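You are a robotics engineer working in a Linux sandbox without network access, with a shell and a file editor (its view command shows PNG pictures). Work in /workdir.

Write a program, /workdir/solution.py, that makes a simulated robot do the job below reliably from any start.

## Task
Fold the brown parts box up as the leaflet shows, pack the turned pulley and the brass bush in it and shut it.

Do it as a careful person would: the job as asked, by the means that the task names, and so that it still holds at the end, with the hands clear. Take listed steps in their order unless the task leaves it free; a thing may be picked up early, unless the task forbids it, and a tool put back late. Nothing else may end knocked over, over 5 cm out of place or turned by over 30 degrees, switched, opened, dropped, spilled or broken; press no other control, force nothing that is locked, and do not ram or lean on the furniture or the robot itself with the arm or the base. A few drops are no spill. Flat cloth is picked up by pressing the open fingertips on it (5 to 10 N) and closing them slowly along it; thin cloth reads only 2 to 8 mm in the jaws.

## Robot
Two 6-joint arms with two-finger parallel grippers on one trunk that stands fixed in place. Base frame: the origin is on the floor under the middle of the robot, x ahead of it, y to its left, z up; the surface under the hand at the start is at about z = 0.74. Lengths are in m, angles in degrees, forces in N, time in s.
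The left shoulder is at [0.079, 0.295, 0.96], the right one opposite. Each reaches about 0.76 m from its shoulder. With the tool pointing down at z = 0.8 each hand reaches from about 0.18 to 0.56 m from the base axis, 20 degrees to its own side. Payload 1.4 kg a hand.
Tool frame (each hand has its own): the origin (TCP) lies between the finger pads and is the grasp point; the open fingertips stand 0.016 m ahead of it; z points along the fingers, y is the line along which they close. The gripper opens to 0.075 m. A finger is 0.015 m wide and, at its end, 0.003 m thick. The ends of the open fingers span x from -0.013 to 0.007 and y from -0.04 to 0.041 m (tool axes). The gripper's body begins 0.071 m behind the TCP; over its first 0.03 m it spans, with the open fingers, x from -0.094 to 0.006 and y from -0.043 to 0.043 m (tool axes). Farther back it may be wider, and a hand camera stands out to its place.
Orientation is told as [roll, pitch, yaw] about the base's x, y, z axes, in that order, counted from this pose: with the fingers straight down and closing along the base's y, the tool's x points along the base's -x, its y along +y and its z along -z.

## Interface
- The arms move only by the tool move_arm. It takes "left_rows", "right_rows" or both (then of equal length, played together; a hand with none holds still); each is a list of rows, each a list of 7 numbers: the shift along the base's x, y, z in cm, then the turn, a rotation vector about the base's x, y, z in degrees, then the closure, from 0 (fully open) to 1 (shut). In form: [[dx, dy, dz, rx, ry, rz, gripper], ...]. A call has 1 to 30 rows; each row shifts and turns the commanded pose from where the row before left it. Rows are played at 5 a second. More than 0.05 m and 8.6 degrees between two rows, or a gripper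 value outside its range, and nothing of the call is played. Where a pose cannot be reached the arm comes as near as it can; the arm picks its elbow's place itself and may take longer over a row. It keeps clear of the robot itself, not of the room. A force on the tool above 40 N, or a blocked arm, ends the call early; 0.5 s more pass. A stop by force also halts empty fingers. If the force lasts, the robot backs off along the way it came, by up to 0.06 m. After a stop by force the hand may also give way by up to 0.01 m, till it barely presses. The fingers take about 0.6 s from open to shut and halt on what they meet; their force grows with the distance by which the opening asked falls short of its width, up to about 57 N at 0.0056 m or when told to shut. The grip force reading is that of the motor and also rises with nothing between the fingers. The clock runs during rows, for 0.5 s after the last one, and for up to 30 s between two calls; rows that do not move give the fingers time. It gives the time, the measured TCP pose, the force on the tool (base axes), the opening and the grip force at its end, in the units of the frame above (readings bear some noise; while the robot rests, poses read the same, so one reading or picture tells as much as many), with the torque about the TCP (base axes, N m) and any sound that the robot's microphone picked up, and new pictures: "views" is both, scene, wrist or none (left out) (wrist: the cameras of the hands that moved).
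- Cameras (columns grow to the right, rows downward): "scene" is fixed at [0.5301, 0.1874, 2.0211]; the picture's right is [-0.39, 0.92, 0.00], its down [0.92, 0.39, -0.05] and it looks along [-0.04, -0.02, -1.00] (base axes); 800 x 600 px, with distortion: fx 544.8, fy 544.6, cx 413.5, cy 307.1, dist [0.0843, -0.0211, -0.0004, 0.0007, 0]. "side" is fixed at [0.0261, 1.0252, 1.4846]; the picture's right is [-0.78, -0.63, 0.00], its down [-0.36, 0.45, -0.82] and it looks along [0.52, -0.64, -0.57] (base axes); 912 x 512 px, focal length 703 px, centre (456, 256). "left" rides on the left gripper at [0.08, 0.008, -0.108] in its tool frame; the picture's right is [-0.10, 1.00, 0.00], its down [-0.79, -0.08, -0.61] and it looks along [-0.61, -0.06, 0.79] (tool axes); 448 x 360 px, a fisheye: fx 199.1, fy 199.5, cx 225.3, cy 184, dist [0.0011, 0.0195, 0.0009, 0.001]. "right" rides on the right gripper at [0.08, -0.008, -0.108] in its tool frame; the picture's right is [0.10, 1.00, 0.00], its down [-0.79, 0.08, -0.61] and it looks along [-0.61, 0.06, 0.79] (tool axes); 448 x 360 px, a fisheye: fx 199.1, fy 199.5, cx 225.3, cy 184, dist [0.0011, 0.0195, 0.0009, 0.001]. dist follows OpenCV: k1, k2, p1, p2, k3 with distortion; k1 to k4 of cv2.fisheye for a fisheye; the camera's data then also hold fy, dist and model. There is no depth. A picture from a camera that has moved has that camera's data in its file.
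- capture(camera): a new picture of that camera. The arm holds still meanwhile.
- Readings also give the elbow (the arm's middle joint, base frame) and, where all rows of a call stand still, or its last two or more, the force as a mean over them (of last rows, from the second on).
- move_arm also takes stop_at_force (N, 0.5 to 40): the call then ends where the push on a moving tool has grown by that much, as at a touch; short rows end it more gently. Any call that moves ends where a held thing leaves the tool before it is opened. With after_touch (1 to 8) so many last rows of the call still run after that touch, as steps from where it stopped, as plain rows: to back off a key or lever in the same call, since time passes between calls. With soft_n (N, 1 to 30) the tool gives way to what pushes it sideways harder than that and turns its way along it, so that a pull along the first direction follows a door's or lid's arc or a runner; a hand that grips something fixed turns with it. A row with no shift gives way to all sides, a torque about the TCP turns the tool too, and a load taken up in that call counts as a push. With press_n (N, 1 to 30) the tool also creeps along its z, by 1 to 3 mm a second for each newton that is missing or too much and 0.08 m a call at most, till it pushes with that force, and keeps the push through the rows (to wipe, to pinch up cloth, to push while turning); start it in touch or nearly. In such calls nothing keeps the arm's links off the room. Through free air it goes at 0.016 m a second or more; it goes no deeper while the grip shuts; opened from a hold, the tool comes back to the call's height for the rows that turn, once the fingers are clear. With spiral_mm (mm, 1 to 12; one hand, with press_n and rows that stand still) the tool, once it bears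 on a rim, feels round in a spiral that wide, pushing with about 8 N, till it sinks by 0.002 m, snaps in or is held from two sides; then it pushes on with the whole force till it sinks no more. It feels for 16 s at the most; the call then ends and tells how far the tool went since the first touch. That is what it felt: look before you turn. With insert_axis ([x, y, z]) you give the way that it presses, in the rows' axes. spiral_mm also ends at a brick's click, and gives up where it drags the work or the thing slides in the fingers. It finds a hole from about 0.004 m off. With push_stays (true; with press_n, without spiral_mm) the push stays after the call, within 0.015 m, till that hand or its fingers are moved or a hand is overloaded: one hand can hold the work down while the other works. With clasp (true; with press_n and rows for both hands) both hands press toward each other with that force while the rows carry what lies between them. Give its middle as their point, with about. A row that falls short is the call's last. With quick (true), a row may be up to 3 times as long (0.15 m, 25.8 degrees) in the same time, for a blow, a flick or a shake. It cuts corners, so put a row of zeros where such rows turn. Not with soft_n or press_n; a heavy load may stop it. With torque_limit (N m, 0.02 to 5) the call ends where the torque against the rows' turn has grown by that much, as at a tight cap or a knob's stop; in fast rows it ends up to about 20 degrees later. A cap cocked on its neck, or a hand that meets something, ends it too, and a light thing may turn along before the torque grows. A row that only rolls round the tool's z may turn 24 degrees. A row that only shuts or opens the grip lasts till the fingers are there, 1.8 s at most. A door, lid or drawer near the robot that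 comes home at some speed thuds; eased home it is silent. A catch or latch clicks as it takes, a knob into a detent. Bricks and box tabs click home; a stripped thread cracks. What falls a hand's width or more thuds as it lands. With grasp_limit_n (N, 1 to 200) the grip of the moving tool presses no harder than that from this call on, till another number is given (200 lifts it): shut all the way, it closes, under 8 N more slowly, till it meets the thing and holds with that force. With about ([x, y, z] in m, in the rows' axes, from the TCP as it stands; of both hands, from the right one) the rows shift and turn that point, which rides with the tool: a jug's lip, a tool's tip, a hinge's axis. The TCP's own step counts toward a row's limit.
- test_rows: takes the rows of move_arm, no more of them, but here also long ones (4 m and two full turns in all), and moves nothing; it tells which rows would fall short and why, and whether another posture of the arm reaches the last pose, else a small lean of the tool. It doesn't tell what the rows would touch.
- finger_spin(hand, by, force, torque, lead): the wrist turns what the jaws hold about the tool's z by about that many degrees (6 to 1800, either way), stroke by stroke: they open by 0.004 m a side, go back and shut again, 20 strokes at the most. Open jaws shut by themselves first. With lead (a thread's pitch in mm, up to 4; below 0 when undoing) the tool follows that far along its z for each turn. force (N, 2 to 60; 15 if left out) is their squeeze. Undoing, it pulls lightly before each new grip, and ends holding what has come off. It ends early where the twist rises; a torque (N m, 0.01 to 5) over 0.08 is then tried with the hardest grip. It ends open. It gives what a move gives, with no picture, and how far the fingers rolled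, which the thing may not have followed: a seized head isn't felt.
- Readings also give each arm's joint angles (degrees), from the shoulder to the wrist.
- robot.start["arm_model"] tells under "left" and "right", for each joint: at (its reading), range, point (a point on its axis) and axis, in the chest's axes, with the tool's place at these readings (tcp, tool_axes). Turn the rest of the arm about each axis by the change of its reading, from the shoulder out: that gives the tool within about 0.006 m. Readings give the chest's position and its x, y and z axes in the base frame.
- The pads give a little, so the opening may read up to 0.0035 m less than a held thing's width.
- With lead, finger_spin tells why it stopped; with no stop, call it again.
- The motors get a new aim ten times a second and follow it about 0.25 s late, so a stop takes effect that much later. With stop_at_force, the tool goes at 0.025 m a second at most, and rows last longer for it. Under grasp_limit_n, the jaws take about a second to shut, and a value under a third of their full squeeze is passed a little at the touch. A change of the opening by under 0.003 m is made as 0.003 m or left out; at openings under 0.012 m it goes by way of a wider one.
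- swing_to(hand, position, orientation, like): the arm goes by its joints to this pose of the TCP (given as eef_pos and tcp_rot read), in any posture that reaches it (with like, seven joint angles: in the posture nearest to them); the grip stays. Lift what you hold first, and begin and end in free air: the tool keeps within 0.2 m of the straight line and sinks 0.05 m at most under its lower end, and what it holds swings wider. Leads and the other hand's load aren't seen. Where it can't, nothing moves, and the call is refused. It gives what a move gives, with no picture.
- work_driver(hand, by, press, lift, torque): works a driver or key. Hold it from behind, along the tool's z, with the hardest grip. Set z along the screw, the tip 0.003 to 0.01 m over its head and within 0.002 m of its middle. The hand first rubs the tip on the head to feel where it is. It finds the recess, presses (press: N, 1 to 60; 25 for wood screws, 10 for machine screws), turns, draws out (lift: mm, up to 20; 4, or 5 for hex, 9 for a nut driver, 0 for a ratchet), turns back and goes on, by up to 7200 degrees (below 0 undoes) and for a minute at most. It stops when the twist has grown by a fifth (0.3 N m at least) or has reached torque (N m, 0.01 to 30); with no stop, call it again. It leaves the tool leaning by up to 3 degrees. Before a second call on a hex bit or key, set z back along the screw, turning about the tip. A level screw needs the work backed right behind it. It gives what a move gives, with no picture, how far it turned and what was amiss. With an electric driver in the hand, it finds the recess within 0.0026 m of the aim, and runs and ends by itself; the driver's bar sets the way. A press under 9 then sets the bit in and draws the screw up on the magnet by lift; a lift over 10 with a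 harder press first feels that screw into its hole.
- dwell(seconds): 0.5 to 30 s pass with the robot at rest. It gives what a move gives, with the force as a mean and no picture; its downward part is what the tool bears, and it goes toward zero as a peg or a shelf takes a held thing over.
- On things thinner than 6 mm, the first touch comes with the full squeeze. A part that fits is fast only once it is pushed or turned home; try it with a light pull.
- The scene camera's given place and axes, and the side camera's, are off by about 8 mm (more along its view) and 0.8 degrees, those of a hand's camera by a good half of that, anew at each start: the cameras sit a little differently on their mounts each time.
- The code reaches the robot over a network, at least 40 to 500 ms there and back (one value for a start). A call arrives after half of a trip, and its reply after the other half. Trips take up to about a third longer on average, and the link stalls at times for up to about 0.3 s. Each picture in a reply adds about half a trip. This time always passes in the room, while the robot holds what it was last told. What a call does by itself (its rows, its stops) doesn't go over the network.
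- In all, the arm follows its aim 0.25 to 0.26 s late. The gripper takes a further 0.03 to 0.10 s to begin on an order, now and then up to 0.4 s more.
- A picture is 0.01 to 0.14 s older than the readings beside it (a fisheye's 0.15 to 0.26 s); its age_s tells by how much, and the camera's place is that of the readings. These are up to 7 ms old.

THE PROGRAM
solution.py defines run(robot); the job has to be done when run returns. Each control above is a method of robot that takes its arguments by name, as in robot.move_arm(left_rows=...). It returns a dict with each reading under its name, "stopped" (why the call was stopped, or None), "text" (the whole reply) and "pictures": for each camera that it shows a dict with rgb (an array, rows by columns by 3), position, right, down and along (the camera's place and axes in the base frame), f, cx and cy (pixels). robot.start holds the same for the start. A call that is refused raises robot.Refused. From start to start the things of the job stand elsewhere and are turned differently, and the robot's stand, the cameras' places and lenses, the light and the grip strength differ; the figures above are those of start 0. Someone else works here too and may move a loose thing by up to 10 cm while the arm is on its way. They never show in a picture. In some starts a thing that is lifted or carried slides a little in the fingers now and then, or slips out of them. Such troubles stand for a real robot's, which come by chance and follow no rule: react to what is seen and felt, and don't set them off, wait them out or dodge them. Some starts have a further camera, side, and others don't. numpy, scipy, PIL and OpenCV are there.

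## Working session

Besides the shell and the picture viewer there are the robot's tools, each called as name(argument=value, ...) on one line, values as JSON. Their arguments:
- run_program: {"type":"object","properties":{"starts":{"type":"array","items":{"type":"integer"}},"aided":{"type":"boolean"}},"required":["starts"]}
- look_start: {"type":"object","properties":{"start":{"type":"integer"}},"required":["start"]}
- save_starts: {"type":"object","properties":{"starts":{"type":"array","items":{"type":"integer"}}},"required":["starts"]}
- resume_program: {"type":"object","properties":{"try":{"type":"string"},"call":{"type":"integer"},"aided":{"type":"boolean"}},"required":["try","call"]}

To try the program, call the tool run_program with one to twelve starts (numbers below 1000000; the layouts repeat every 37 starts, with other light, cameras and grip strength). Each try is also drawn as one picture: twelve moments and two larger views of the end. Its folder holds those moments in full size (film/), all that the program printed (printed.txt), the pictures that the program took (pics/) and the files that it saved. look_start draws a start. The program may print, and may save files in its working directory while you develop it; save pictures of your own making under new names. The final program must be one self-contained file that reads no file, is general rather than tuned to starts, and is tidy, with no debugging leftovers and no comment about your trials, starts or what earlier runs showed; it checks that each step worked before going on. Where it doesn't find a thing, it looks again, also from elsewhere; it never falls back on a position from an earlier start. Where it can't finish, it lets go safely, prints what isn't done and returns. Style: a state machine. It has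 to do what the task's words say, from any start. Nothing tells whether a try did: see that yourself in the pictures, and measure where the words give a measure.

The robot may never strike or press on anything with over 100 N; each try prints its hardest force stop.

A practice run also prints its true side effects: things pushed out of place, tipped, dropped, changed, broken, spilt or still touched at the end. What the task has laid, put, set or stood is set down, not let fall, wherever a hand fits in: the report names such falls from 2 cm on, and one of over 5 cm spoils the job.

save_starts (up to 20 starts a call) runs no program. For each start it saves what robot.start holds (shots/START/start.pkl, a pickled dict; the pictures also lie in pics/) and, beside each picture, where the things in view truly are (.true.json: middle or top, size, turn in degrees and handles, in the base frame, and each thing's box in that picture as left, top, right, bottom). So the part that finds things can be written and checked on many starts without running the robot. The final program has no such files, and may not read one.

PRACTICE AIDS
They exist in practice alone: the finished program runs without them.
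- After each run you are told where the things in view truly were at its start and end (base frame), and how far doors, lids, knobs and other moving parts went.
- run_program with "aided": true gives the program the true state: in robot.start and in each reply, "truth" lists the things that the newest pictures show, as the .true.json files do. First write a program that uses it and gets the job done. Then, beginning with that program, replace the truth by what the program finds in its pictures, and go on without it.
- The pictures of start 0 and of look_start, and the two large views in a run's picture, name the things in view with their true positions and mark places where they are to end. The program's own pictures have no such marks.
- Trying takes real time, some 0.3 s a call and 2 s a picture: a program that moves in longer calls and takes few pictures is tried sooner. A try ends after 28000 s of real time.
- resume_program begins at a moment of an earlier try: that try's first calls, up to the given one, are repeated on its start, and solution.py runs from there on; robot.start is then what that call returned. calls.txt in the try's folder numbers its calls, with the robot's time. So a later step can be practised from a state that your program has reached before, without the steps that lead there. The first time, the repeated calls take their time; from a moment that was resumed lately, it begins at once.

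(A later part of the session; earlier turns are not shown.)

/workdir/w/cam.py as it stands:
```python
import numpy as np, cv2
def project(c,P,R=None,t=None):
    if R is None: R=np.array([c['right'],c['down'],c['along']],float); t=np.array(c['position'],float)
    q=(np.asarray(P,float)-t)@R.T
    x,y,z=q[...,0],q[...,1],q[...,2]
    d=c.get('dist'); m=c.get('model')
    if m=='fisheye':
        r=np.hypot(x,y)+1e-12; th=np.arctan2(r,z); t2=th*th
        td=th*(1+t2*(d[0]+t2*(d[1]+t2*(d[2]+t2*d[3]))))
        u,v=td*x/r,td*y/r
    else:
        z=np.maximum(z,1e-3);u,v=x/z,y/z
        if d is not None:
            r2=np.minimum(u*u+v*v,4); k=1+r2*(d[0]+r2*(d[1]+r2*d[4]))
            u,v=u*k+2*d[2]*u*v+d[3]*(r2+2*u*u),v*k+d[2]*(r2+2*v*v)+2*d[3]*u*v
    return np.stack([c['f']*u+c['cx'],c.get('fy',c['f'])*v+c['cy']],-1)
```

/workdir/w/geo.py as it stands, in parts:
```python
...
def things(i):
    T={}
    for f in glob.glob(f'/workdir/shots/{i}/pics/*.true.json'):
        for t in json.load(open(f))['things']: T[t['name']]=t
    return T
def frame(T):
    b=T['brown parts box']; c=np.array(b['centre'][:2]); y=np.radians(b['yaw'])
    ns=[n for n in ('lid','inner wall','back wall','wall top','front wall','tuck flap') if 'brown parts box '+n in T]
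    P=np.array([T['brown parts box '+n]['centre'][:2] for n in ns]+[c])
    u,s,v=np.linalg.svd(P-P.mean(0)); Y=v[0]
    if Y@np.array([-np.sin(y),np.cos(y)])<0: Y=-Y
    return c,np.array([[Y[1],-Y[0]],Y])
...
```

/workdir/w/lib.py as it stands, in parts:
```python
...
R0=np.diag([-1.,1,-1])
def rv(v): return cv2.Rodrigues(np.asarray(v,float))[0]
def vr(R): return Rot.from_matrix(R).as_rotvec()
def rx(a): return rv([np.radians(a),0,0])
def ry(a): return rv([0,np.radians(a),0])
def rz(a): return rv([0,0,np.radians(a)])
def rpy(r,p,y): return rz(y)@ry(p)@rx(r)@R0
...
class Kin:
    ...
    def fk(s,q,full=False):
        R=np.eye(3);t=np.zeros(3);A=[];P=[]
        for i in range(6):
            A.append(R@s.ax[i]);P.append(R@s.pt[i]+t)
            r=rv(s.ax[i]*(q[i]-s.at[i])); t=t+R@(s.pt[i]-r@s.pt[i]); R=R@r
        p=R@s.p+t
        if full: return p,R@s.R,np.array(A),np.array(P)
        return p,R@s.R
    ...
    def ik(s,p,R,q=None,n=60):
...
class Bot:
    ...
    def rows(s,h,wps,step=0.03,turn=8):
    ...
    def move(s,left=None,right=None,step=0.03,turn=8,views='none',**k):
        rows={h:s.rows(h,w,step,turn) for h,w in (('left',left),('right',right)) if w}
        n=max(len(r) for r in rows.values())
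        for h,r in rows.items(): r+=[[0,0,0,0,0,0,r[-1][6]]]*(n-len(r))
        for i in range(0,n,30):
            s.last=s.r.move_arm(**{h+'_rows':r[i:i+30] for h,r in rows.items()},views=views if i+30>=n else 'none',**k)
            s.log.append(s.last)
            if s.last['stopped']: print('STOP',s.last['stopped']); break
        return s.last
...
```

View /workdir/w/m.png

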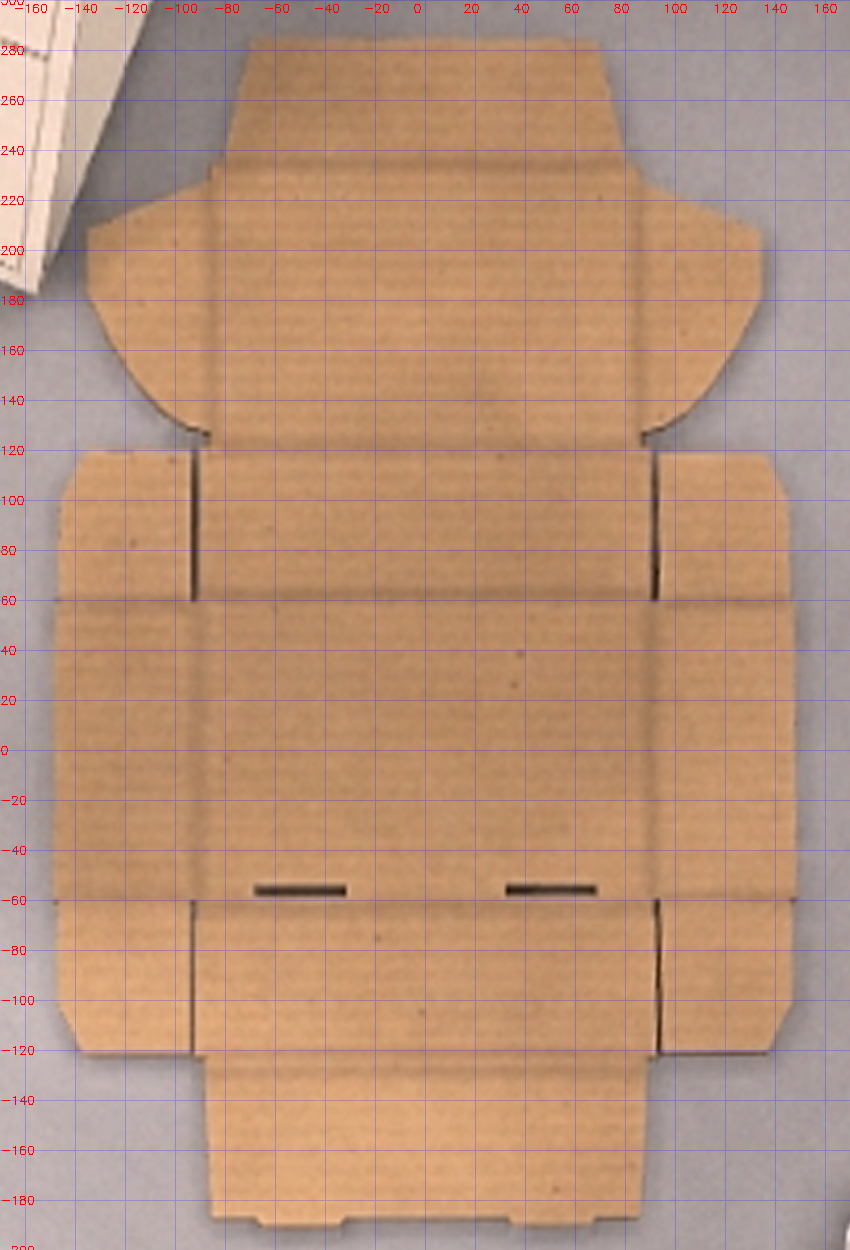

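```bash
cd /workdir; cat > w/fit.py <<'E'
import numpy as np,cv2
from scipy.ndimage import map_coordinates
from lib import *
HALF=[(0,-184),(33,-184),(35,-187),(66,-187),(68,-184),(86,-184),(89,-120),(93,-119),(138,-119),(148,-100),(148,-59),(149.5,-58),(149.5,58),(148,59),(148,100),(138,119),(93,119),None,(87,126),(97,129),(108,136.5),(120,152),(130,170),(136,184),(136,207),(87,227),(87,232.5),(80,232.5),(70,283),(0,283)]
CREASE=[((91.5,-55),(91.5,55)),((0,61.5),(88,61.5)),((0,-61.5),(28,-61.5)),((0,119.6),(84,119.6)),((0,232.5),(78,232.5)),((87,130),(87,225)),((97,58.3),(146,58.3)),((97,-58.3),(146,-58.3))]
SLIT=[((93,63),(93,116)),((94,-63),(94,-116)),((35,-55),(66,-55))]
def samples(step=5):
    out=[]
    segs=[(a,b,0) for a,b in zip(HALF,HALF[1:]) if a and b]+[(a,b,1) for a,b in CREASE]+[(a,b,2) for a,b in SLIT]
    for k,(a,b,kind) in enumerate(segs):
        a,b=np.array(a,float),np.array(b,float); L=np.linalg.norm(b-a)
        if L<8: continue
        d=(b-a)/L; n=np.array([d[1],-d[0]]); m=max(1,int((L-4)/step))
        for t in (np.arange(m)+0.5)/m:
            p=a+d*(2+t*(L-4))
            for sx in (1,-1): out.append([p[0]*sx/1e3,p[1]/1e3,0.003,n[0]*sx,n[1],0,kind,k,t])
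    return np.array(out),segs
S,SEGS=samples()
def measure(c,img,R,t,rng,S=S):
    P,N,kind=S[:,:3],S[:,3:6],S[:,6]
    uv=project(c,P,R,t); T=np.cross(N,[0,0,1]); tv=project(c,P+T*1e-3,R,t)-uv; tv/=np.linalg.norm(tv,axis=1)[:,None]+1e-9
    nv=np.stack([tv[:,1],-tv[:,0]],1); dn=((project(c,P+N*1e-3,R,t)-uv)*nv).sum(1); nv*=np.sign(dn)[:,None]
    o=np.arange(-rng-4,rng+4.01,0.5)
    q=uv[:,None,None]+o[None,:,None,None]*nv[:,None,None]+np.array([-1.5,0,1.5])[None,None,:,None]*tv[:,None,None]
    q=q.astype(np.float32).reshape(len(P),-1,2)
    prof=cv2.remap(img,q[...,0].copy(),q[...,1].copy(),cv2.INTER_LINEAR).reshape(len(P),len(o),3,3).mean(2)
    I=prof.sum(2)/3; ch=(prof[...,0]-prof[...,2])/(prof.sum(2)+10); rb=prof[...,0]-prof[...,2]
    c0=slice(8,len(o)-8); sh=lambda a,k:a[:,8+k:len(o)-8+k]
    inb=np.minimum(sh(ch,-4),sh(ch,-7))>0.11
    e=(sh(rb,-2)-sh(rb,2))/(sh(I,-5)+5)*inb*(sh(I,5)>0.45*sh(I,-5))
    both=(np.minimum(sh(ch,-8),sh(ch,8))>0.11)
    w=np.clip(np.abs(dn)*3.5*2,3,8).astype(int)
    rid=np.zeros_like(e)
    for k in np.unique(w):
        m=w==k; rid[m]=((np.minimum(sh(I,-k),sh(I,k))-(sh(I,-1)+sh(I,0)+sh(I,1))/3)/(sh(I,k)+5))[m]
    sc=np.where(kind[:,None]==0,e/0.15,np.where(kind[:,None]==1,rid*both/0.03*(rid<0.2),rid*both/0.12))
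    j=np.argmax(sc,1); i=np.arange(len(P)); best=sc[i,j]
    ok=(best>1)&(j>0)&(j<sc.shape[1]-1)&(uv[:,0]>5)&(uv[:,1]>5)&(uv[:,0]<img.shape[1]-5)&(uv[:,1]<img.shape[0]-5)&(np.abs(dn)>0.15)
    j=np.clip(j,1,sc.shape[1]-2); a,b=sc[i,j-1],sc[i,j+1]
    d=o[c0][j]+0.25*(a-b)/np.minimum(a+b-2*best,-1e-6)
    return ok,uv+nv*d[:,None],nv,np.abs(dn)
def fit(c,R,t,rngs=(24,24,16,12,8,5,3,3)):
    img=c['rgb'].astype(np.float32)
    for rng in rngs:
        ok,m,nv,dn=measure(c,img,R,t,rng,S if rng<10 else S[S[:,6]!=1]); P=(S if rng<10 else S[S[:,6]!=1])[ok,:3]; m=m[ok]; nv=nv[ok]
        for it in range(6):
            f=lambda x:((project(c,P,R@rv(x[3:]).T,t+x[:3])-m)*nv).sum(1)
            r=f(np.zeros(6)); J=np.stack([(f(np.eye(6)[k]*1e-5)-r)/1e-5 for k in range(6)],1)
            s=max(0.5,1.5*np.median(np.abs(r))); w=1/(1+(r/s)**2)
            H=J.T@(J*w[:,None])+np.diag([1e4]*3+[1e2]*3); x=-np.linalg.solve(H,J.T@(w*r)); R=R@rv(x[3:]).T; t=t+x[:3]
    return R,t,dict(ok=ok,r=r,dn=dn[ok],m=m,cov=np.linalg.inv(H)*s*s)
def camR(c): u,_,v=np.linalg.svd(np.array([c['right'],c['down'],c['along']],float)); return u@v
def draw(c,R,t,info=None,z=2):
    im=cv2.resize(c['rgb'][...,::-1].copy(),None,fx=z,fy=z,interpolation=cv2.INTER_CUBIC)
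    for p in project(c,S[:,:3],R,t): cv2.circle(im,tuple(((p+.5)*z).astype(int)),1,(0,0,255),-1)
    if info:
        for p in info['m']: cv2.circle(im,tuple(((p+.5)*z).astype(int)),1,(0,255,0),-1)
    return im
E
cat > w/t1.py <<'E'
import sys; sys.path.insert(0,'w')
from fit import *
from geo import things,frame
np.set_printoptions(precision=1,suppress=True,linewidth=160)
log=pickle.load(open('runs/003_start0/log.pkl','rb'))
c0,R2=frame(things(0)); B=np.eye(3); B[:2,:2]=R2; o=np.r_[c0,0.74]
res=[];ims=[]
for r in log:
    if 'left_eef_pos' in r: st=r
    for h,c in r['pictures'].items():
        if h not in('left','right'): continue
        R=camR(c)@B.T; t=B@(c['position']-o)
        R1,t1,info=fit(c,R,t)
        Rw=R1@B; tw=B.T@t1+o
        tcp=np.array(st[h+'_eef_pos']); tcp2=Rw.T@camR(c)@(tcp-c['position'])+tw
        print(h,len(info['r']),'rms %.2f'%np.median(np.abs(info['r'])),'cam',(tw-c['position'])*1e3,'rot',np.degrees(vr(Rw.T@camR(c))),'tcp',(tcp2-tcp)*1e3,'sd',np.sqrt(np.diag(info['cov']))[:3]*1e3)
        res.append(np.c_[S[info['ok'],7],-info['r']/info['dn'],S[info['ok'],8]]); ims.append(draw(c,R1,t1,info))
res=np.vstack(res)
for k,sg in enumerate(SEGS):
    m=res[:,0]==k
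    if m.any(): print(sg,m.sum(),'%.2f'%np.median(res[m,1]), '%.2f %.2f'%(np.median(res[m&(res[:,2]<=.5),1]),np.median(res[m&(res[:,2]>=.5),1])))
cv2.imwrite('w/m.png',np.hstack([ims[1],ims[6]]))
E
python3 w/t1.py
```

```text
left 318 rms 0.13 cam [-5.4  5.  15.5] rot [-0.5 -1.   0.1] tcp [-3.6  4.2 17. ] sd [0.8 0.4 0.4]
left 308 rms 0.16 cam [-6.6  3.2  4.7] rot [-0.5 -0.7  0.3] tcp [-5.3  2.6  5.7] sd [0.5 0.2 0.2]
left 244 rms 0.23 cam [-0.5 -1.6 -7.8] rot [-0.8 -3.4  0.3] tcp [ 7.2 -3.1 -4.9] sd [0.5 0.4 0.1]
left 111 rms 0.20 cam [ 2.6  1.9 -0.3] rot [-0.5 -0.5  0.3] tcp [3.8 0.9 0. ] sd [0.9 0.6 0.3]
left 299 rms 0.28 cam [-6.9 -1.6  0.6] rot [-0.9 -0.   0.1] tcp [-6.8 -3.   0.8] sd [0.5 0.2 0.1]
left 314 rms 0.22 cam [-4.5  3.2 -1.7] rot [-0.9 -0.2  2.9] tcp [-0.2  3.6 -0.3] sd [0.4 0.2 0.2]
left 274 rms 0.26 cam [-6.2  7.9 -6.4] rot [-3.8 -0.7  3. ] tcp [-1.6 -0.4 -2.5] sd [0.5 0.2 0.2]
left 336 rms 0.22 cam [-6.3  1.9  1.1] rot [-0.3 -0.8 -2.4] tcp [-2.9  0.1  1.3] sd [0.4 0.2 0.2]
left 237 rms 0.17 cam [-3.7 -0.4  2.6] rot [-1.   0.5  2.8] tcp [-4.5  1.8  1.9] sd [0.3 0.2 0.1]
left 335 rms 0.16 cam [-0.2  1.6 -6.6] rot [-4.4 -1.3 -0.3] tcp [ 2.2 -6.3 -6.8] sd [0.3 0.2 0.2]
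left 307 rms 0.15 cam [-5.1 -1.5  0.6] rot [3.1 0.  1.1] tcp [-4.2  5.2 -2.1] sd [0.3 0.2 0.2]
left 289 rms 0.31 cam [-9.9  2.5  1.7] rot [-2.6  2.2 -1.3] tcp [-12.1  -2.4  -2.4] sd [0.4 0.2 0.1]
left 321 rms 0.15 cam [ 3.6  2.9 -7.6] rot [-0.7 -3.2 -0.5] tcp [ 8.9  0.9 -2.1] sd [0.4 0.2 0.2]
right 256 rms 0.24 cam [-14.   -3.4   8. ] rot [ 0.3 -3.3 -2.2] tcp [-5.4 -3.1  8.8] sd [0.4 0.5 0.6]
((0, -184), (33, -184), 0) 10 -0.44 -0.43 -1.16
((35, -187), (66, -187), 0) 2 0.20 -1.11 0.20
((68, -184), (86, -184), 0) 2 -0.46 -0.39 -0.53
((86, -184), (89, -120), 0) 194 0.05 0.01 0.07
((93, -119), (138, -119), 0) 167 -0.22 -0.22 -0.19
((138, -119), (148, -100), 0) 63 -0.47 -0.42 -0.49
((148, -100), (148, -59), 0) 137 -0.28 -0.23 -0.28
((149.5, -58), (149.5, 58), 0) 491 0.20 0.21 0.17
((148, 59), (148, 100), 0) 118 -0.21 -0.22 -0.18
((148, 100), (138, 119), 0) 34 -0.91 -0.94 -0.81
((138, 119), (93, 119), 0) 93 -0.74 -0.72 -0.86
((87, 126), (97, 129), 0) 15 0.83 0.83 0.83
((97, 129), (108, 136.5), 0) 13 1.11 1.11 1.11
((108, 136.5), (120, 152), 0) 36 1.08 1.07 1.20
((120, 152), (130, 170), 0) 34 1.24 1.23 1.34
((130, 170), (136, 184), 0) 22 1.30 1.42 1.16
((136, 184), (136, 207), 0) 29 0.76 0.83 0.68
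((136, 207), (87, 227), 0) 122 -0.32 -0.01 -0.59
((80, 232.5), (70, 283), 0) 160 1.22 1.62 0.87
((70, 283), (0, 283), 0) 244 -0.54 -0.50 -0.56
((91.5, -55), (91.5, 55), 1) 365 -0.11 -0.06 -0.26
((0, 61.5), (88, 61.5), 1) 339 -0.02 -0.04 0.04
((0, -61.5), (28, -61.5), 1) 48 0.54 -0.01 1.27
((0, 119.6), (84, 119.6), 1) 168 -0.35 -0.50 -0.19
((0, 232.5), (78, 232.5), 1) 239 -0.45 -0.79 -0.03
((87, 130), (87, 225), 1) 201 -0.10 -0.08 -0.12
((97, 58.3), (146, 58.3), 1) 116 -0.14 -0.12 -0.31
((97, -58.3), (146, -58.3), 1) 147 -0.08 -0.11 -0.05
((93, 63), (93, 116), 2) 97 0.89 0.89 0.82
((94, -63), (94, -116), 2) 156 -0.11 -0.08 -0.15
((35, -55), (66, -55), 2) 87 0.48 0.48 0.48
```

```bash
cd /workdir; python3 - <<'E'
s=open('w/fit.py').read()
import re
s=re.sub(r"HALF=.*\n","HALF=[(0,-183.6),(33,-183.6),(35,-187),(66,-187),(68,-183.6),(86,-183.6),(89,-120),(93,-118.8),(137.7,-118.8),(147.7,-99.7),(147.7,-59),(149.7,-58),(149.7,58),(147.7,59),(147.7,99.2),(137.5,118.3),(94.7,118.3),None,(87,125.2),(97.4,128.1),(108.8,135.7),(121,151.3),(131.1,169.4),(136.8,183.5),(136.8,207),(87,226.2),(87,232.5),(82,232.5),(70.5,282.5),(0,282.5)]\n",s)
s=s.replace("((93,63),(93,116))","((93.9,63),(93.9,116))").replace("((94,-63),(94,-116)),((35,-55),(66,-55))","((93.9,-63),(93.9,-116)),((35,-55.4),(66,-55.4))")
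open('w/fit.py','w').write(s)
s=open('w/lib.py').read()
s=s.replace("            s.log.append(s.last)\n","            s.last['cmd']={h:list(c) for h,c in s.cmd.items()}; s.last['rows']={h:r[i:i+30] for h,r in rows.items()}; s.log.append(s.last)\n")
open('w/lib.py','w').write(s)
E
cat > solution.py <<'E'
import sys,os
sys.path.insert(0,'/workdir/w')
from lib import *
def run(robot):
    b=Bot(robot); b.log.append(robot.start); rng=np.random.default_rng(0)
    c=np.array([t for t in robot.start['truth'] if t['name']=='brown parts box'][0]['centre'])
    still=[(None,None,None)]*4
    for h,sg in (('right',-1),('left',1)):
        o='left' if h=='right' else 'right'
        b.move(**{o:[([0.25,-sg*0.42,0.98],rpy(0,0,0),0)]})
        K=b.kin[h]; q=b.q(h); n=0
        while n<45:
            if n%3==0:
                p=np.array([c[0]+rng.uniform(-.08,.05),c[1]+rng.uniform(-.1,.1),rng.uniform(.80,.87)])
                yaw=np.degrees(np.arctan2(p[1]-sg*.3,p[0]-.06))
                R=rz(yaw)@rx(rng.uniform(-25,25))@ry(rng.uniform(-30,20))@rz(rng.uniform(-80,80))@R0
                q1,e=K.ik(p,R,q)
                if e>1e-3 or (np.minimum(q1-K.rng[:,0],K.rng[:,1]-q1)<0.15).any(): continue
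            else:
                q1=q+np.radians(rng.choice([-1,1],6)*np.array([1.5,1.5,1.5,5,5,8])*rng.uniform(.2,1.2,6)); p,R=K.fk(q1)
                if p[2]<0.79: continue
            q=q1; n+=1
            b.move(**{h:[(p,R,float(n%5==4))]+still},views='wrist')
    pickle.dump(b.log,open('log.pkl','wb'))
E
```

```text
(no output)
```

run_program(starts=[10], aided=true)

```text
start 10: the program ran to its end; ended at 218 s after 92 calls; force stops 0; side effects: none; picture: runs/004_start10/film.png
truly, at the start (base frame, m): brown parts box middle [0.341, 0.069, 0.741], turned -101.0 degrees; turned pulley middle [0.417, -0.137, 0.748], turned 157.0 degrees; brown parts box inside top [0.343, 0.068, 0.743], turned -101.0 degrees; brass bush middle [0.46, -0.23, 0.749], turned 157.0 degrees; brown parts box right back ear middle [0.405, -0.066, 0.741], turned to 0.0 degrees (shut 90.0, open 0.0); brown parts box right side middle [0.319, -0.05, 0.741], turned to -0.0 degrees (shut 90.0, open 0.0); brown parts box front wall middle [0.252, 0.085, 0.741], turned to -0.0 degrees (shut 90.0, open 0.0); brown parts box left side middle [0.364, 0.187, 0.741], turned to -0.0 degrees (shut 90.0, open 0.0); brown parts box wall top middle [0.22, 0.091, 0.741], turned to -0.0 degrees (shut 90.0, open 0.0); brown parts box left front ear middle [0.277, 0.203, 0.741], turned to -0.0 degrees (shut 90.0, open 0.0); brown parts box right lid wing middle [0.498, -0.07, 0.741], turned to 0.0 degrees (shut 90.0, open 0.0); brown parts box right front ear middle [0.233, -0.034, 0.741], turned to -0.0 degrees (shut 90.0, open 0.0); brown parts box back wall middle [0.431, 0.052, 0.741], turned to -0.0 degrees (shut 90.0, open 0.0); brown parts box inner wall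 middle [0.189, 0.097, 0.741], turned to -0.0 degrees (shut 90.0, open 0.0); brown parts box left back ear middle [0.45, 0.171, 0.741], turned to 0.0 degrees (shut 90.0, open 0.0); brown parts box lid middle [0.515, 0.036, 0.741], turned to -0.0 degrees (shut 90.0, open 0.0)
truly, at the end (base frame, m): brown parts box middle [0.341, 0.069, 0.741], turned -101.0 degrees; turned pulley middle [0.417, -0.137, 0.748], turned 157.0 degrees; brown parts box inside top [0.343, 0.068, 0.743], turned -101.0 degrees; brass bush middle [0.46, -0.23, 0.749], turned 157.0 degrees; brown parts box left front ear middle [0.277, 0.203, 0.741], turned to -0.0 degrees (shut 90.0, open 0.0); brown parts box left side middle [0.364, 0.187, 0.741], turned to -0.0 degrees (shut 90.0, open 0.0); brown parts box front wall middle [0.252, 0.085, 0.741], turned to -0.0 degrees (shut 90.0, open 0.0); brown parts box wall top middle [0.22, 0.091, 0.741], turned to -0.0 degrees (shut 90.0, open 0.0); brown parts box inner wall middle [0.189, 0.097, 0.741], turned to -0.0 degrees (shut 90.0, open 0.0); brown parts box left back ear middle [0.45, 0.171, 0.741], turned to 0.0 degrees (shut 90.0, open 0.0); brown parts box back wall middle [0.431, 0.052, 0.741], turned to -0.0 degrees (shut 90.0, open 0.0); brown parts box right front ear middle [0.233, -0.034, 0.741], turned to -0.0 degrees (shut 90.0, open 0.0); brown parts box right side middle [0.319, -0.05, 0.741], turned to -0.0 degrees (shut 90.0, open 0.0); brown parts box left lid wing middle [0.537, 0.142, 0.741], turned to 0.0 degrees (shut 90.0, open 0.0); brown parts box lid middle [0.515, 0.036, 0.741], turned to -0.0 degrees (shut 90.0, open 0.0); brown parts box right back ear middle [0.405, -0.066, 0.741], turned to 0.0 degrees (shut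 90.0, open 0.0)
truly, parts that move: brown parts box right back ear turns from 90 (shut) to 0 (open) degrees: 0 at the start, 0 to 0 on the way, 0 at the end; brown parts box right side turns from 90 (shut) to 0 (open) degrees: -0 at the start, -0 to -0 on the way, -0 at the end; brown parts box front wall turns from 90 (shut) to 0 (open) degrees: -0 at the start, -0 to -0 on the way, -0 at the end; brown parts box left side turns from 90 (shut) to 0 (open) degrees: -0 at the start, -0 to -0 on the way, -0 at the end; brown parts box wall top turns from 90 (shut) to 0 (open) degrees: -0 at the start, -0 to -0 on the way, -0 at the end; brown parts box left front ear turns from 90 (shut) to 0 (open) degrees: -0 at the start, -0 to -0 on the way, -0 at the end; brown parts box right lid wing turns from 90 (shut) to 0 (open) degrees: 0 at the start, 0 to 0 on the way, 0 at the end; brown parts box right front ear turns from 90 (shut) to 0 (open) degrees: -0 at the start, -0 to -0 on the way, -0 at the end
```

```bash
cd /workdir; cat > w/t2.py <<'E'
import sys; sys.path.insert(0,'w')
from fit import *
from geo import things,frame
from scipy.optimize import least_squares
np.set_printoptions(precision=1,suppress=True,linewidth=200)
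log=pickle.load(open('runs/004_start10/log.pkl','rb'))
c0,R2=frame(things(10)); B=np.eye(3); B[:2,:2]=R2; o=np.r_[c0,0.74]
D={'left':[],'right':[]}
st=log[0]; K={h:Kin(st['arm_model'][h],np.array([0,0,0.96])) for h in D}
prev=st
for r in log[1:]:
    for h,c in r['pictures'].items():
        R=camR(c)@B.T; t=B@(c['position']-o)
        R1,t1,info=fit(c,R,t)
        Rw=R1@B; tw=B.T@t1+o
        q=np.radians(np.array(r[h+'_joint angles'])[IDX]); qp=np.radians(np.array(prev[h+'_joint angles'])[IDX])
        qc,_=K[h].ik(*r['cmd'][h][:2],q)
        p,RR=K[h].fk(q)
        D[h].append(dict(q=q,qp=qp,qc=qc,Rw=Rw,tw=tw,Rc=camR(c),tc=np.array(c['position']),p=np.array(r[h+'_eef_pos']),R=rpy(*r[h+'_tcp_rot']),n=len(info['r']),rms=np.median(np.abs(info['r'])),cov=info['cov'],F=r[h+'_contact_force'],fke=p-r[h+'_eef_pos']))
    prev=r
pickle.dump((D,K),open('w/cal10.pkl','wb'))
for h in D:
    print(h,'fk err',np.abs([d['fke'] for d in D[h]]).max(0)*1e3)
    for d in D[h][:24]:
        Rt=d['Rw'].T@d['Rc']@d['R']; pt=d['Rw'].T@d['Rc']@(d['p']-d['tc'])+d['tw']
        qr,_=K[h].ik(d['p'],d['R'],d['q']); qt,_=K[h].ik(pt,Rt,d['q'])
        print('%3d %.2f'%(d['n'],d['rms']),'mv',np.round(np.degrees(d['q']-d['qp'])).astype(int),'q-qc',np.degrees(d['q']-d['qc']),'qt-q',np.degrees(qt-qr),'dp',(pt-d['p'])*1e3)
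E
python3 w/t2.py
```

```text
left fk err [0.7 0.6 0.6]
345 0.15 mv [ 54  26   8 -34 -21 -26] q-qc [-0.2 -0.9  0.9  1.   0.9  0.7] qt-q [-0.4  0.2  0.5 -0.6 -0.1  1.8] dp [-1.6  2.  -2.7]
328 0.14 mv [0 0 0 2 2 4] q-qc [ 0.3 -0.1  0.1 -0.1 -0.6 -0.8] qt-q [-0.1  0.3  0.4 -0.9 -0.2  1.5] dp [-1.  -0.6 -3.2]
297 0.14 mv [1 0 1 3 3 4] q-qc [-0.3  0.6 -0.5 -0.7 -0.4 -0.3] qt-q [-0.4  0.2  0.5 -1.  -0.2  1.5] dp [-0.3  0.8 -2.9]
319 0.12 mv [  0   1  -7  -1   8 112] q-qc [-0.3 -0.   0.8 -0.5 -0.6 -0.8] qt-q [-0.5  0.7  0.  -0.2  0.3  1.4] dp [ 2.3  2.4 -3.9]
327 0.11 mv [-1  0 -1  1  3 -2] q-qc [ 0.5  1.4  0.5 -0.2 -0.7  0.6] qt-q [-0.1  0.8 -0.1 -0.2  0.2  1.6] dp [ 0.9  0.2 -4.3]
312 0.11 mv [ 1  0  0  4 -1  8] q-qc [-0.1  0.3 -0.9 -0.6  0.6 -0.2] qt-q [-0.4  0.7 -0.1 -0.3  0.5  1.5] dp [ 3.4  2.3 -4.1]
312 0.10 mv [ -3  -7  14 -22 -13 -67] q-qc [ 0.4  1.2 -0.9  1.   0.7  0.7] qt-q [ 0.1  0.5  0.3 -0.6  0.3  1.8] dp [-0.6 -0.5 -3.3]
311 0.13 mv [ -1  -1   0  -4   2 -10] q-qc [ 0.5  1.2 -0.1  1.2 -0.7  0.7] qt-q [ 0.1  0.5  0.3 -0.6  0.2  1.7] dp [-1.4 -1.  -3.3]
313 0.12 mv [ 0  0  0  2  2 -8] q-qc [ 0.1  0.6  0.8 -0.5 -0.7  0.6] qt-q [-0.1  0.4  0.3 -0.6  0.1  1.7] dp [-0.9 -0.2 -3.1]
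323 0.14 mv [ 23  33 -53  41  16 -38] q-qc [-0.2 -1.3  0.9 -0.6 -0.9  0.6] qt-q [-0.6  0.1  1.2 -1.2 -0.1  1.5] dp [ 0.2  3.9 -6.1]
324 0.16 mv [-1  0 -1  3  2  6] q-qc [ 0.3 -0.2  0.5 -0.4 -0.8 -0.4] qt-q [-0.2  0.2  1.1 -1.2 -0.2  1.4] dp [-1.5  1.4 -6.2]
342 0.12 mv [ 1  0 -1  6  0 -2] q-qc [-0.2  0.8  0.4 -0.2  0.6  0.7] qt-q [-0.5  0.1  1.4 -1.3  0.1  1.6] dp [-0.3  4.  -6.4]
167 0.18 mv [  8  -5  12  -6 -20 -35] q-qc [-0.1  1.3 -0.6  0.8  0.8  0.8] qt-q [-0.4  0.5  1.1 -1.1  0.3  1.8] dp [ 0.3  5.1 -7.3]
152 0.15 mv [ 0  0  0 -6 -3 -5] q-qc [0.5 1.5 0.2 0.8 0.8 0.7] qt-q [-0.1  0.8  0.8 -0.6  0.1  1.5] dp [-2.   4.4 -7.9]
168 0.14 mv [-1  0  0  4  3  1] q-qc [ 0.3  0.4 -1.2 -0.2 -0.5 -0.8] qt-q [-0.1  0.4  1.  -1.1  0.   1.6] dp [-1.5  2.8 -6.7]
333 0.11 mv [-2  0 -2  7 14 76] q-qc [ 0.4  0.1  0.7 -0.7 -0.7 -0.5] qt-q [ 0.   0.4  1.  -1.2  0.3  1.8] dp [-1.4  0.6 -6.6]
316 0.12 mv [-1  0  0  0 -3  7] q-qc [ 0.4 -1.2  0.   0.4  0.6 -0.6] qt-q [ 0.   0.3  1.  -1.2  0.6  1.8] dp [-0.4  0.9 -6.2]
323 0.12 mv [ 0  1  0  1 -3  5] q-qc [ 0.5 -1.  -0.3 -0.4  0.7 -0.4] qt-q [ 0.   0.3  1.  -1.3  0.6  1.8] dp [-0.2  0.7 -6.7]
257 0.14 mv [  0 -13  21 -19   2 -46] q-qc [ 0.4  1.4 -1.   0.9 -0.4  0.7] qt-q [-0.   0.5  0.8 -0.9  0.2  1.8] dp [-2.   2.  -5.5]
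263 0.16 mv [ 1 -1  0  3 -1  6] q-qc [-0.1  1.3  0.2 -0.5  0.6 -0.4] qt-q [-0.3  0.5  0.9 -1.1  0.4  1.8] dp [ 0.   2.7 -5.8]
286 0.11 mv [ 0 -2  0  2  1  7] q-qc [ 0.3  1.2 -0.1 -0.4 -0.7 -0.5] qt-q [ 0.1  0.4  0.9 -1.2  0.2  1.8] dp [-1.8  0.7 -5.8]
285 0.12 mv [  2  -8  27 -49  22  -7] q-qc [-0.3  1.2 -0.9  1.4 -0.9  0.8] qt-q [-0.7  1.1  0.5 -1.1 -0.1  0.8] dp [ 0.8  4.2 -7.5]
277 0.12 mv [ 0  0  0 -2 -1  4] q-qc [ 0.5 -0.2 -1.3  1.8  0.7 -0.4] qt-q [-0.3  1.   0.4 -1.1  0.   0.7] dp [ 0.3  2.4 -6.7]
296 0.12 mv [ 1  0  1  0  1 -4] q-qc [-0.4  1.2 -0.9  0.8 -0.8  0.7] qt-q [-0.7  1.1  0.4 -1.1 -0.1  0.8] dp [ 1.3  3.8 -7.5]
right fk err [0.7 0.5 0.6]
324 0.16 mv [ 42  37 -24  -7  18 -35] q-qc [-0.2 -1.4  1.1 -0.8 -1.   0.4] qt-q [ 0.3 -0.3  1.1 -2.1 -0.8 -0.3] dp [-2.4  5.1 -4.3]
320 0.15 mv [ 2  1  0  0  5 -8] q-qc [-0.3 -1.4 -0.1  0.4 -1.1  0.6] qt-q [ 0.4 -0.1  0.8 -1.6 -0.8 -0.2] dp [-3.1  4.5 -4.7]
307 0.12 mv [ 0  0  0  4 -1 -2] q-qc [ 0.2 -0.8 -1.1 -0.2  0.6  0.8] qt-q [ 0.7 -0.   0.8 -2.  -0.7 -0.1] dp [-4.5  6.7 -5.8]
327 0.15 mv [-13 -25  42 -41 -24  -2] q-qc [ 0.4  1.5 -0.6  0.8  0.9  0.6] qt-q [ 0.7 -0.8  1.3 -1.7 -0.3 -0.7] dp [-3.2  4.6  1. ]
289 0.16 mv [ 0 -1  2  1 -6 -6] q-qc [ 0.1  1.5 -0.4 -0.9  1.   0.6] qt-q [ 0.6 -0.8  1.2 -1.9 -0.2 -0.5] dp [-1.8  4.3  0.5]
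271 0.20 mv [-1 -1  1  4 -4  7] q-qc [ 0.6  1.7 -0.9 -0.6  0.9 -0.6] qt-q [ 0.7 -0.8  1.2 -2.  -0.3 -0.9] dp [-2.1  4.8  0.3]
169 0.16 mv [  2   6 -20  -2  -9  -7] q-qc [-0.3 -1.   0.8  0.6  0.9  0.8] qt-q [ 0.1 -1.3  2.1 -2.3 -0.5 -1.1] dp [-1.   1.2  2. ]
185 0.20 mv [ 2  2  0  0  4 -9] q-qc [-0.4 -1.  -0.7 -0.7 -0.8  0.5] qt-q [ 0.3 -0.9  1.6 -2.3 -0.5 -0.7] dp [-1.6  3.9  1.8]
166 0.19 mv [-1  1  0 -2 -2 -9] q-qc [ 0.5 -1.3 -0.1  0.7  0.8  0.6] qt-q [ 0.7 -1.   1.7 -2.1 -0.2 -0.8] dp [-3.9  4.8  2.6]
281 0.15 mv [-4 -8  5  9 13 86] q-qc [ 0.6  1.5 -0.4 -1.2 -0.5 -0.7] qt-q [ 0.5 -1.4  2.2 -2.3 -0.5 -1.2] dp [-4.7  1.6  0.9]
294 0.13 mv [-1  0  0 -3 -2 -3] q-qc [0.6 0.4 0.6 1.  0.9 0.5] qt-q [ 0.5 -1.5  2.3 -2.2 -0.3 -1.2] dp [-4.4  0.5  1.1]
294 0.11 mv [-2  0  0  2  3  1] q-qc [ 0.2  1.2  1.2 -1.  -0.9 -1. ] qt-q [ 0.4 -1.5  2.3 -2.2 -0.6 -1.3] dp [-4.7  1.1  1.3]
151 0.19 mv [ 11  29 -41  20 -11 -86] q-qc [-0.3 -1.8  1.9 -1.1  0.9  0.8] qt-q [ 0.2 -1.6  3.4 -3.4 -0.4 -0.7] dp [-1.4  3.5 -1. ]
113 0.12 mv [ 0  0 -3 -4 -2 -9] q-qc [ 0.6 -1.   0.6  0.6  0.7  0.4] qt-q [ 0.6 -1.9  4.  -3.6 -0.3 -0.7] dp [-5.   4.6  0.3]
110 0.15 mv [-1  0 -1 -3 -2 -8] q-qc [0.6 0.7 1.5 0.3 1.  0.8] qt-q [ 0.6 -2.4  5.2 -4.4 -0.5 -0.8] dp [-6.4  4.  -0.5]
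261 0.17 mv [-19  -6  22  -4  -7 111] q-qc [ 0.5  2.  -0.7  0.7  0.9 -0.6] qt-q [ 0.1 -1.8  3.6 -3.3 -0.5 -1.5] dp [-3.1 -1.2 -0.7]
238 0.12 mv [-2  0  0  4 -2  3] q-qc [ 0.4  0.4  0.5 -0.7  0.9 -0.5] qt-q [-0.  -2.   3.9 -3.6 -0.5 -1.4] dp [-2.8 -1.6 -0.6]
242 0.14 mv [-1  0 -1  4  0 -5] q-qc [ 0.6 -1.   0.9 -0.6 -0.7  0.6] qt-q [ 0.  -2.1  4.  -3.7 -0.6 -1.2] dp [-2.7 -0.7  0. ]
339 0.14 mv [ 15 -41  51 -38  26 -80] q-qc [-0.3  1.1 -0.6  0.7 -0.6  0.9] qt-q [ 0.7 -1.1  0.9 -1.1 -0.3 -0.7] dp [-3.5  4.1  3.9]
339 0.15 mv [ 1  0  1  2  4 -9] q-qc [-0.2 -0.2 -0.6 -1.1 -0.6  0.9] qt-q [ 0.8 -1.1  0.9 -1.1 -0.3 -0.5] dp [-3.7  5.2  3.9]
339 0.15 mv [ 0  0  0 -2  1  3] q-qc [ 0.2  0.7 -1.   1.2 -0.6 -0.4] qt-q [ 0.9 -1.1  0.9 -1.  -0.2 -0.8] dp [-4.3  5.   4.1]
228 0.13 mv [ -5  10 -17  30 -10  89] q-qc [ 0.5 -0.8 -0.6 -0.7  0.8 -0.4] qt-q [ 0.6 -1.6  1.9 -1.9 -0.3 -0.9] dp [-3.7  1.9  1.9]
215 0.12 mv [-1  1  0  0 -4  3] q-qc [ 0.5 -1.   0.8  0.8  1.  -0.5] qt-q [ 0.4 -1.6  2.  -2.  -0.4 -1. ] dp [-3.6  1.   1.4]
260 0.11 mv [ 0  2  0 -3  3  6] q-qc [ 0.2 -0.9 -0.6  0.9 -0.6 -0.6] qt-q [ 0.3 -1.6  2.  -2.  -0.4 -1. ] dp [-3.3  0.7  2.2]
```

```bash
cd /workdir; cat > w/t3.py <<'E'
import sys; sys.path.insert(0,'w')
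from fit import *
from scipy.optimize import least_squares
np.set_printoptions(precision=2,suppress=True,linewidth=200)
D,K=pickle.load(open('w/cal10.pkl','rb'))
def grav(k,q):
    p,R,A,P=k.fk(q,True)
    ms=[(1.2,(P[1]+P[2])/2,2),(1.0,(P[2]+P[3])/2,3),(0.45,P[4],4),(0.4,P[5],5),(0.7,P[5]+R[:,2]*0.03,6)]
    return np.array([sum(A[i]@np.cross(c-P[i],[0,0,-9.8*m]) for m,c,n in ms if n>i) for i in range(6)])
for h in D:
    k=K[h]; ds=[d for d in D[h] if d['n']>150]
    d=ds[0]; Rm=d['R'].T@d['Rc'].T; tm=d['R'].T@(d['tc']-d['p'])
    sg=np.zeros(6)
    for d in D[h]:
        d['qr'],_=k.ik(d['p'],d['R'],d['q']); d['g']=grav(k,d['qr'])
        sg=np.clip(sg+np.degrees(d['q']-d['qp'])/0.25,-1,1); d['sg']=sg
    def res(x,use):
        x=x*use; out=[]
        for d in ds:
            q=d['qr']+np.radians(x[0:6]+x[6:12]*d['g']+x[12:18]*d['sg'])
            p,R,A,P=k.fk(q,True)
            p=p+x[30]*1e-3*(P[2]-P[1])/0.264+x[31]*1e-3*(P[3]-P[2])/0.245
            Rb=rv(np.radians(x[24:27])); p=Rb@(p-[.35,.07,.74])+[.35,.07,.74]+x[27:30]*1e-3; R=Rb@R
            Rc=R@Rm@rv(np.radians(x[18:21])); tc=p+R@(tm+x[21:24]*1e-3)
            e=np.r_[tc-d['tw'],vr(Rc@d['Rw'])]
            v=d['p']-d['tw']; out.append(np.r_[(e[:3]+np.cross(e[3:],v))*1e3,np.degrees(e[3:])*2])
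        return np.array(out)
    for name,idx in [('off+cam',[*range(6),*range(18,24)]),('+box',[*range(6),*range(18,24),26,27,28]),('+grav',[*range(6),7,8,9,*range(18,24),26,27,28]),('+back',[*range(6),7,8,9,*range(12,24),26,27,28]),('+base',[*range(6),7,8,9,*range(12,30)]),('+len',[*range(6),7,8,9,*range(12,32)])]:
        use=np.zeros(32); use[idx]=1
        s=least_squares(lambda x:np.r_[res(x,use).ravel(),x*0.1],np.zeros(32)); x=s.x
        print(h,name,'rms',res(x,use).std(0))
        if name in('+back','+len'): print('   off',x[:6],'grav',x[7:10],'back',x[12:18],'\n   cam',x[18:24],'base',x[24:30],'len',x[30:])
    # stiffness
    log=pickle.load(open('runs/004_start10/log.pkl','rb'))
    T=[];E=[];G=[];Sg=[]
    for r in log[1:]:
        if h in r['pictures']:
            q=np.radians(np.array(r[h+'_joint angles'])[IDX]); qc,_=k.ik(*r['cmd'][h][:2],q); qr,_=k.ik(np.array(r[h+'_eef_pos']),rpy(*r[h+'_tcp_rot']),q); J=k.jac(q)[2]
            T.append(J.T@np.r_[r[h+'_contact_force'],r[h+'_wrist_torque']]); E.append(qr-qc); G.append(grav(k,q))
    T,E,G=map(np.array,(T,E,G))
    for i in range(6):
        a=np.linalg.lstsq(np.c_[E[:,i],E[:,i]*0+1],T[:,i],rcond=None)[0]
        mv=np.array([np.degrees(d['q']-d['qp'])[i] for d in D[h]]); e=np.degrees(E[:,i])
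        print(' J',i+1,'kp %.1f off %.2f'%tuple(a),'res %.3f'%np.std(T[:,i]-a[0]*E[:,i]),'fwd %.2f+-%.2f back %.2f+-%.2f'%(e[mv>.3].mean(),e[mv>.3].std(),e[mv<-.3].mean(),e[mv<-.3].std()), 'corr with g',np.polyfit(np.abs(G[abs(mv)>.3,i]),-(e*np.sign(mv))[abs(mv)>.3],1) if i in(1,2,3) else '')
E
python3 w/t3.py
```

```text
left off+cam rms [1.1  1.   1.09 0.44 0.37 0.51]
left +box rms [1.   0.98 1.03 0.46 0.36 0.5 ]
left +grav rms [0.83 0.91 0.9  0.43 0.34 0.5 ]
left +back rms [0.51 0.4  0.78 0.32 0.29 0.4 ]
   off [-0.39 -0.88  0.39 -0.18  0.06  1.59] grav [ 0.12 -0.01  0.4 ] back [-0.18 -0.11 -0.04 -0.06 -0.1  -0.06] 
   cam [-0.23  0.1   0.17 -0.29 -0.79  3.24] base [ 0.   -0.   -0.19  0.53 -0.31  0.  ] len [0. 0.]
left +base rms [0.44 0.34 0.35 0.24 0.22 0.16]
left +len rms [0.35 0.36 0.33 0.22 0.21 0.16]
   off [-0.84  0.81 -0.67  0.6  -0.6   1.4 ] grav [0.01 0.05 0.26] back [-0.18 -0.05 -0.01 -0.1  -0.09 -0.08] 
   cam [-0.43  0.16  0.06  0.   -0.63  3.12] base [ 0.25 -0.97 -0.56  1.58 -0.98 -1.36] len [ 2.22 -1.69]
 J 1 kp 4.6 off 0.00 res 0.201 fwd -0.18+-0.12 back 0.40+-0.09 corr with g 
 J 2 kp -6.5 off 0.16 res 0.250 fwd -0.89+-0.35 back 1.16+-0.22 corr with g [0.06 0.55]
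 J 3 kp 29.6 off 0.11 res 0.344 fwd -0.50+-0.64 back 0.67+-0.25 corr with g [ 0.15 -0.13]
 J 4 kp -6.7 off 0.07 res 0.319 fwd -0.47+-0.20 back 0.99+-0.50 corr with g [0.51 0.51]
 J 5 kp 2.2 off -0.01 res 0.113 fwd -0.79+-0.21 back 0.62+-0.17 corr with g 
 J 6 kp 2.8 off -0.00 res 0.054 fwd -0.45+-0.17 back 0.67+-0.09 corr with g 
right off+cam rms [0.97 1.31 1.08 0.51 0.45 0.56]
right +box rms [0.98 0.98 0.73 0.38 0.26 0.5 ]
right +grav rms [0.9  0.96 0.56 0.35 0.24 0.5 ]
right +back rms [0.52 0.64 0.58 0.31 0.22 0.33]
   off [ 0.31  0.2  -0.13 -1.87 -0.95 -1.87] grav [ 0.04 -0.08  0.79] back [-0.17 -0.   -0.   -0.01 -0.19 -0.09] 
   cam [-0.01 -0.07 -0.12 -0.75 -0.8  -2.33] base [ 0.    0.   -0.94 -4.61 -5.44  0.  ] len [0. 0.]
right +base rms [0.48 0.53 0.19 0.25 0.15 0.21]
right +len rms [0.48 0.51 0.21 0.23 0.15 0.21]
   off [-0.02 -0.38  0.72 -1.7  -1.59 -1.81] grav [ 0.07 -0.19  0.77] back [-0.17 -0.05 -0.01 -0.02 -0.14 -0.09] 
   cam [-0.01 -0.15  0.15 -1.05 -0.87 -3.6 ] base [-0.39 -0.81 -0.45 -2.25 -2.78 -1.41] len [-0.85 -0.99]
 J 1 kp 18.0 off -0.04 res 0.217 fwd -0.22+-0.24 back 0.48+-0.14 corr with g 
 J 2 kp -6.5 off 0.05 res 0.353 fwd -1.11+-0.60 back 1.44+-0.24 corr with g [-0.    1.22]
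 J 3 kp 36.9 off -0.05 res 0.363 fwd -0.52+-0.17 back 0.96+-0.54 corr with g [ 0.38 -1.18]
 J 4 kp 1.9 off 0.09 res 0.449 fwd -0.79+-0.22 back 0.50+-0.45 corr with g [0.52 0.4 ]
 J 5 kp 1.0 off -0.01 res 0.091 fwd -0.71+-0.39 back 0.87+-0.12 corr with g 
 J 6 kp 1.9 off -0.00 res 0.063 fwd -0.54+-0.14 back 0.73+-0.16 corr with g 
```

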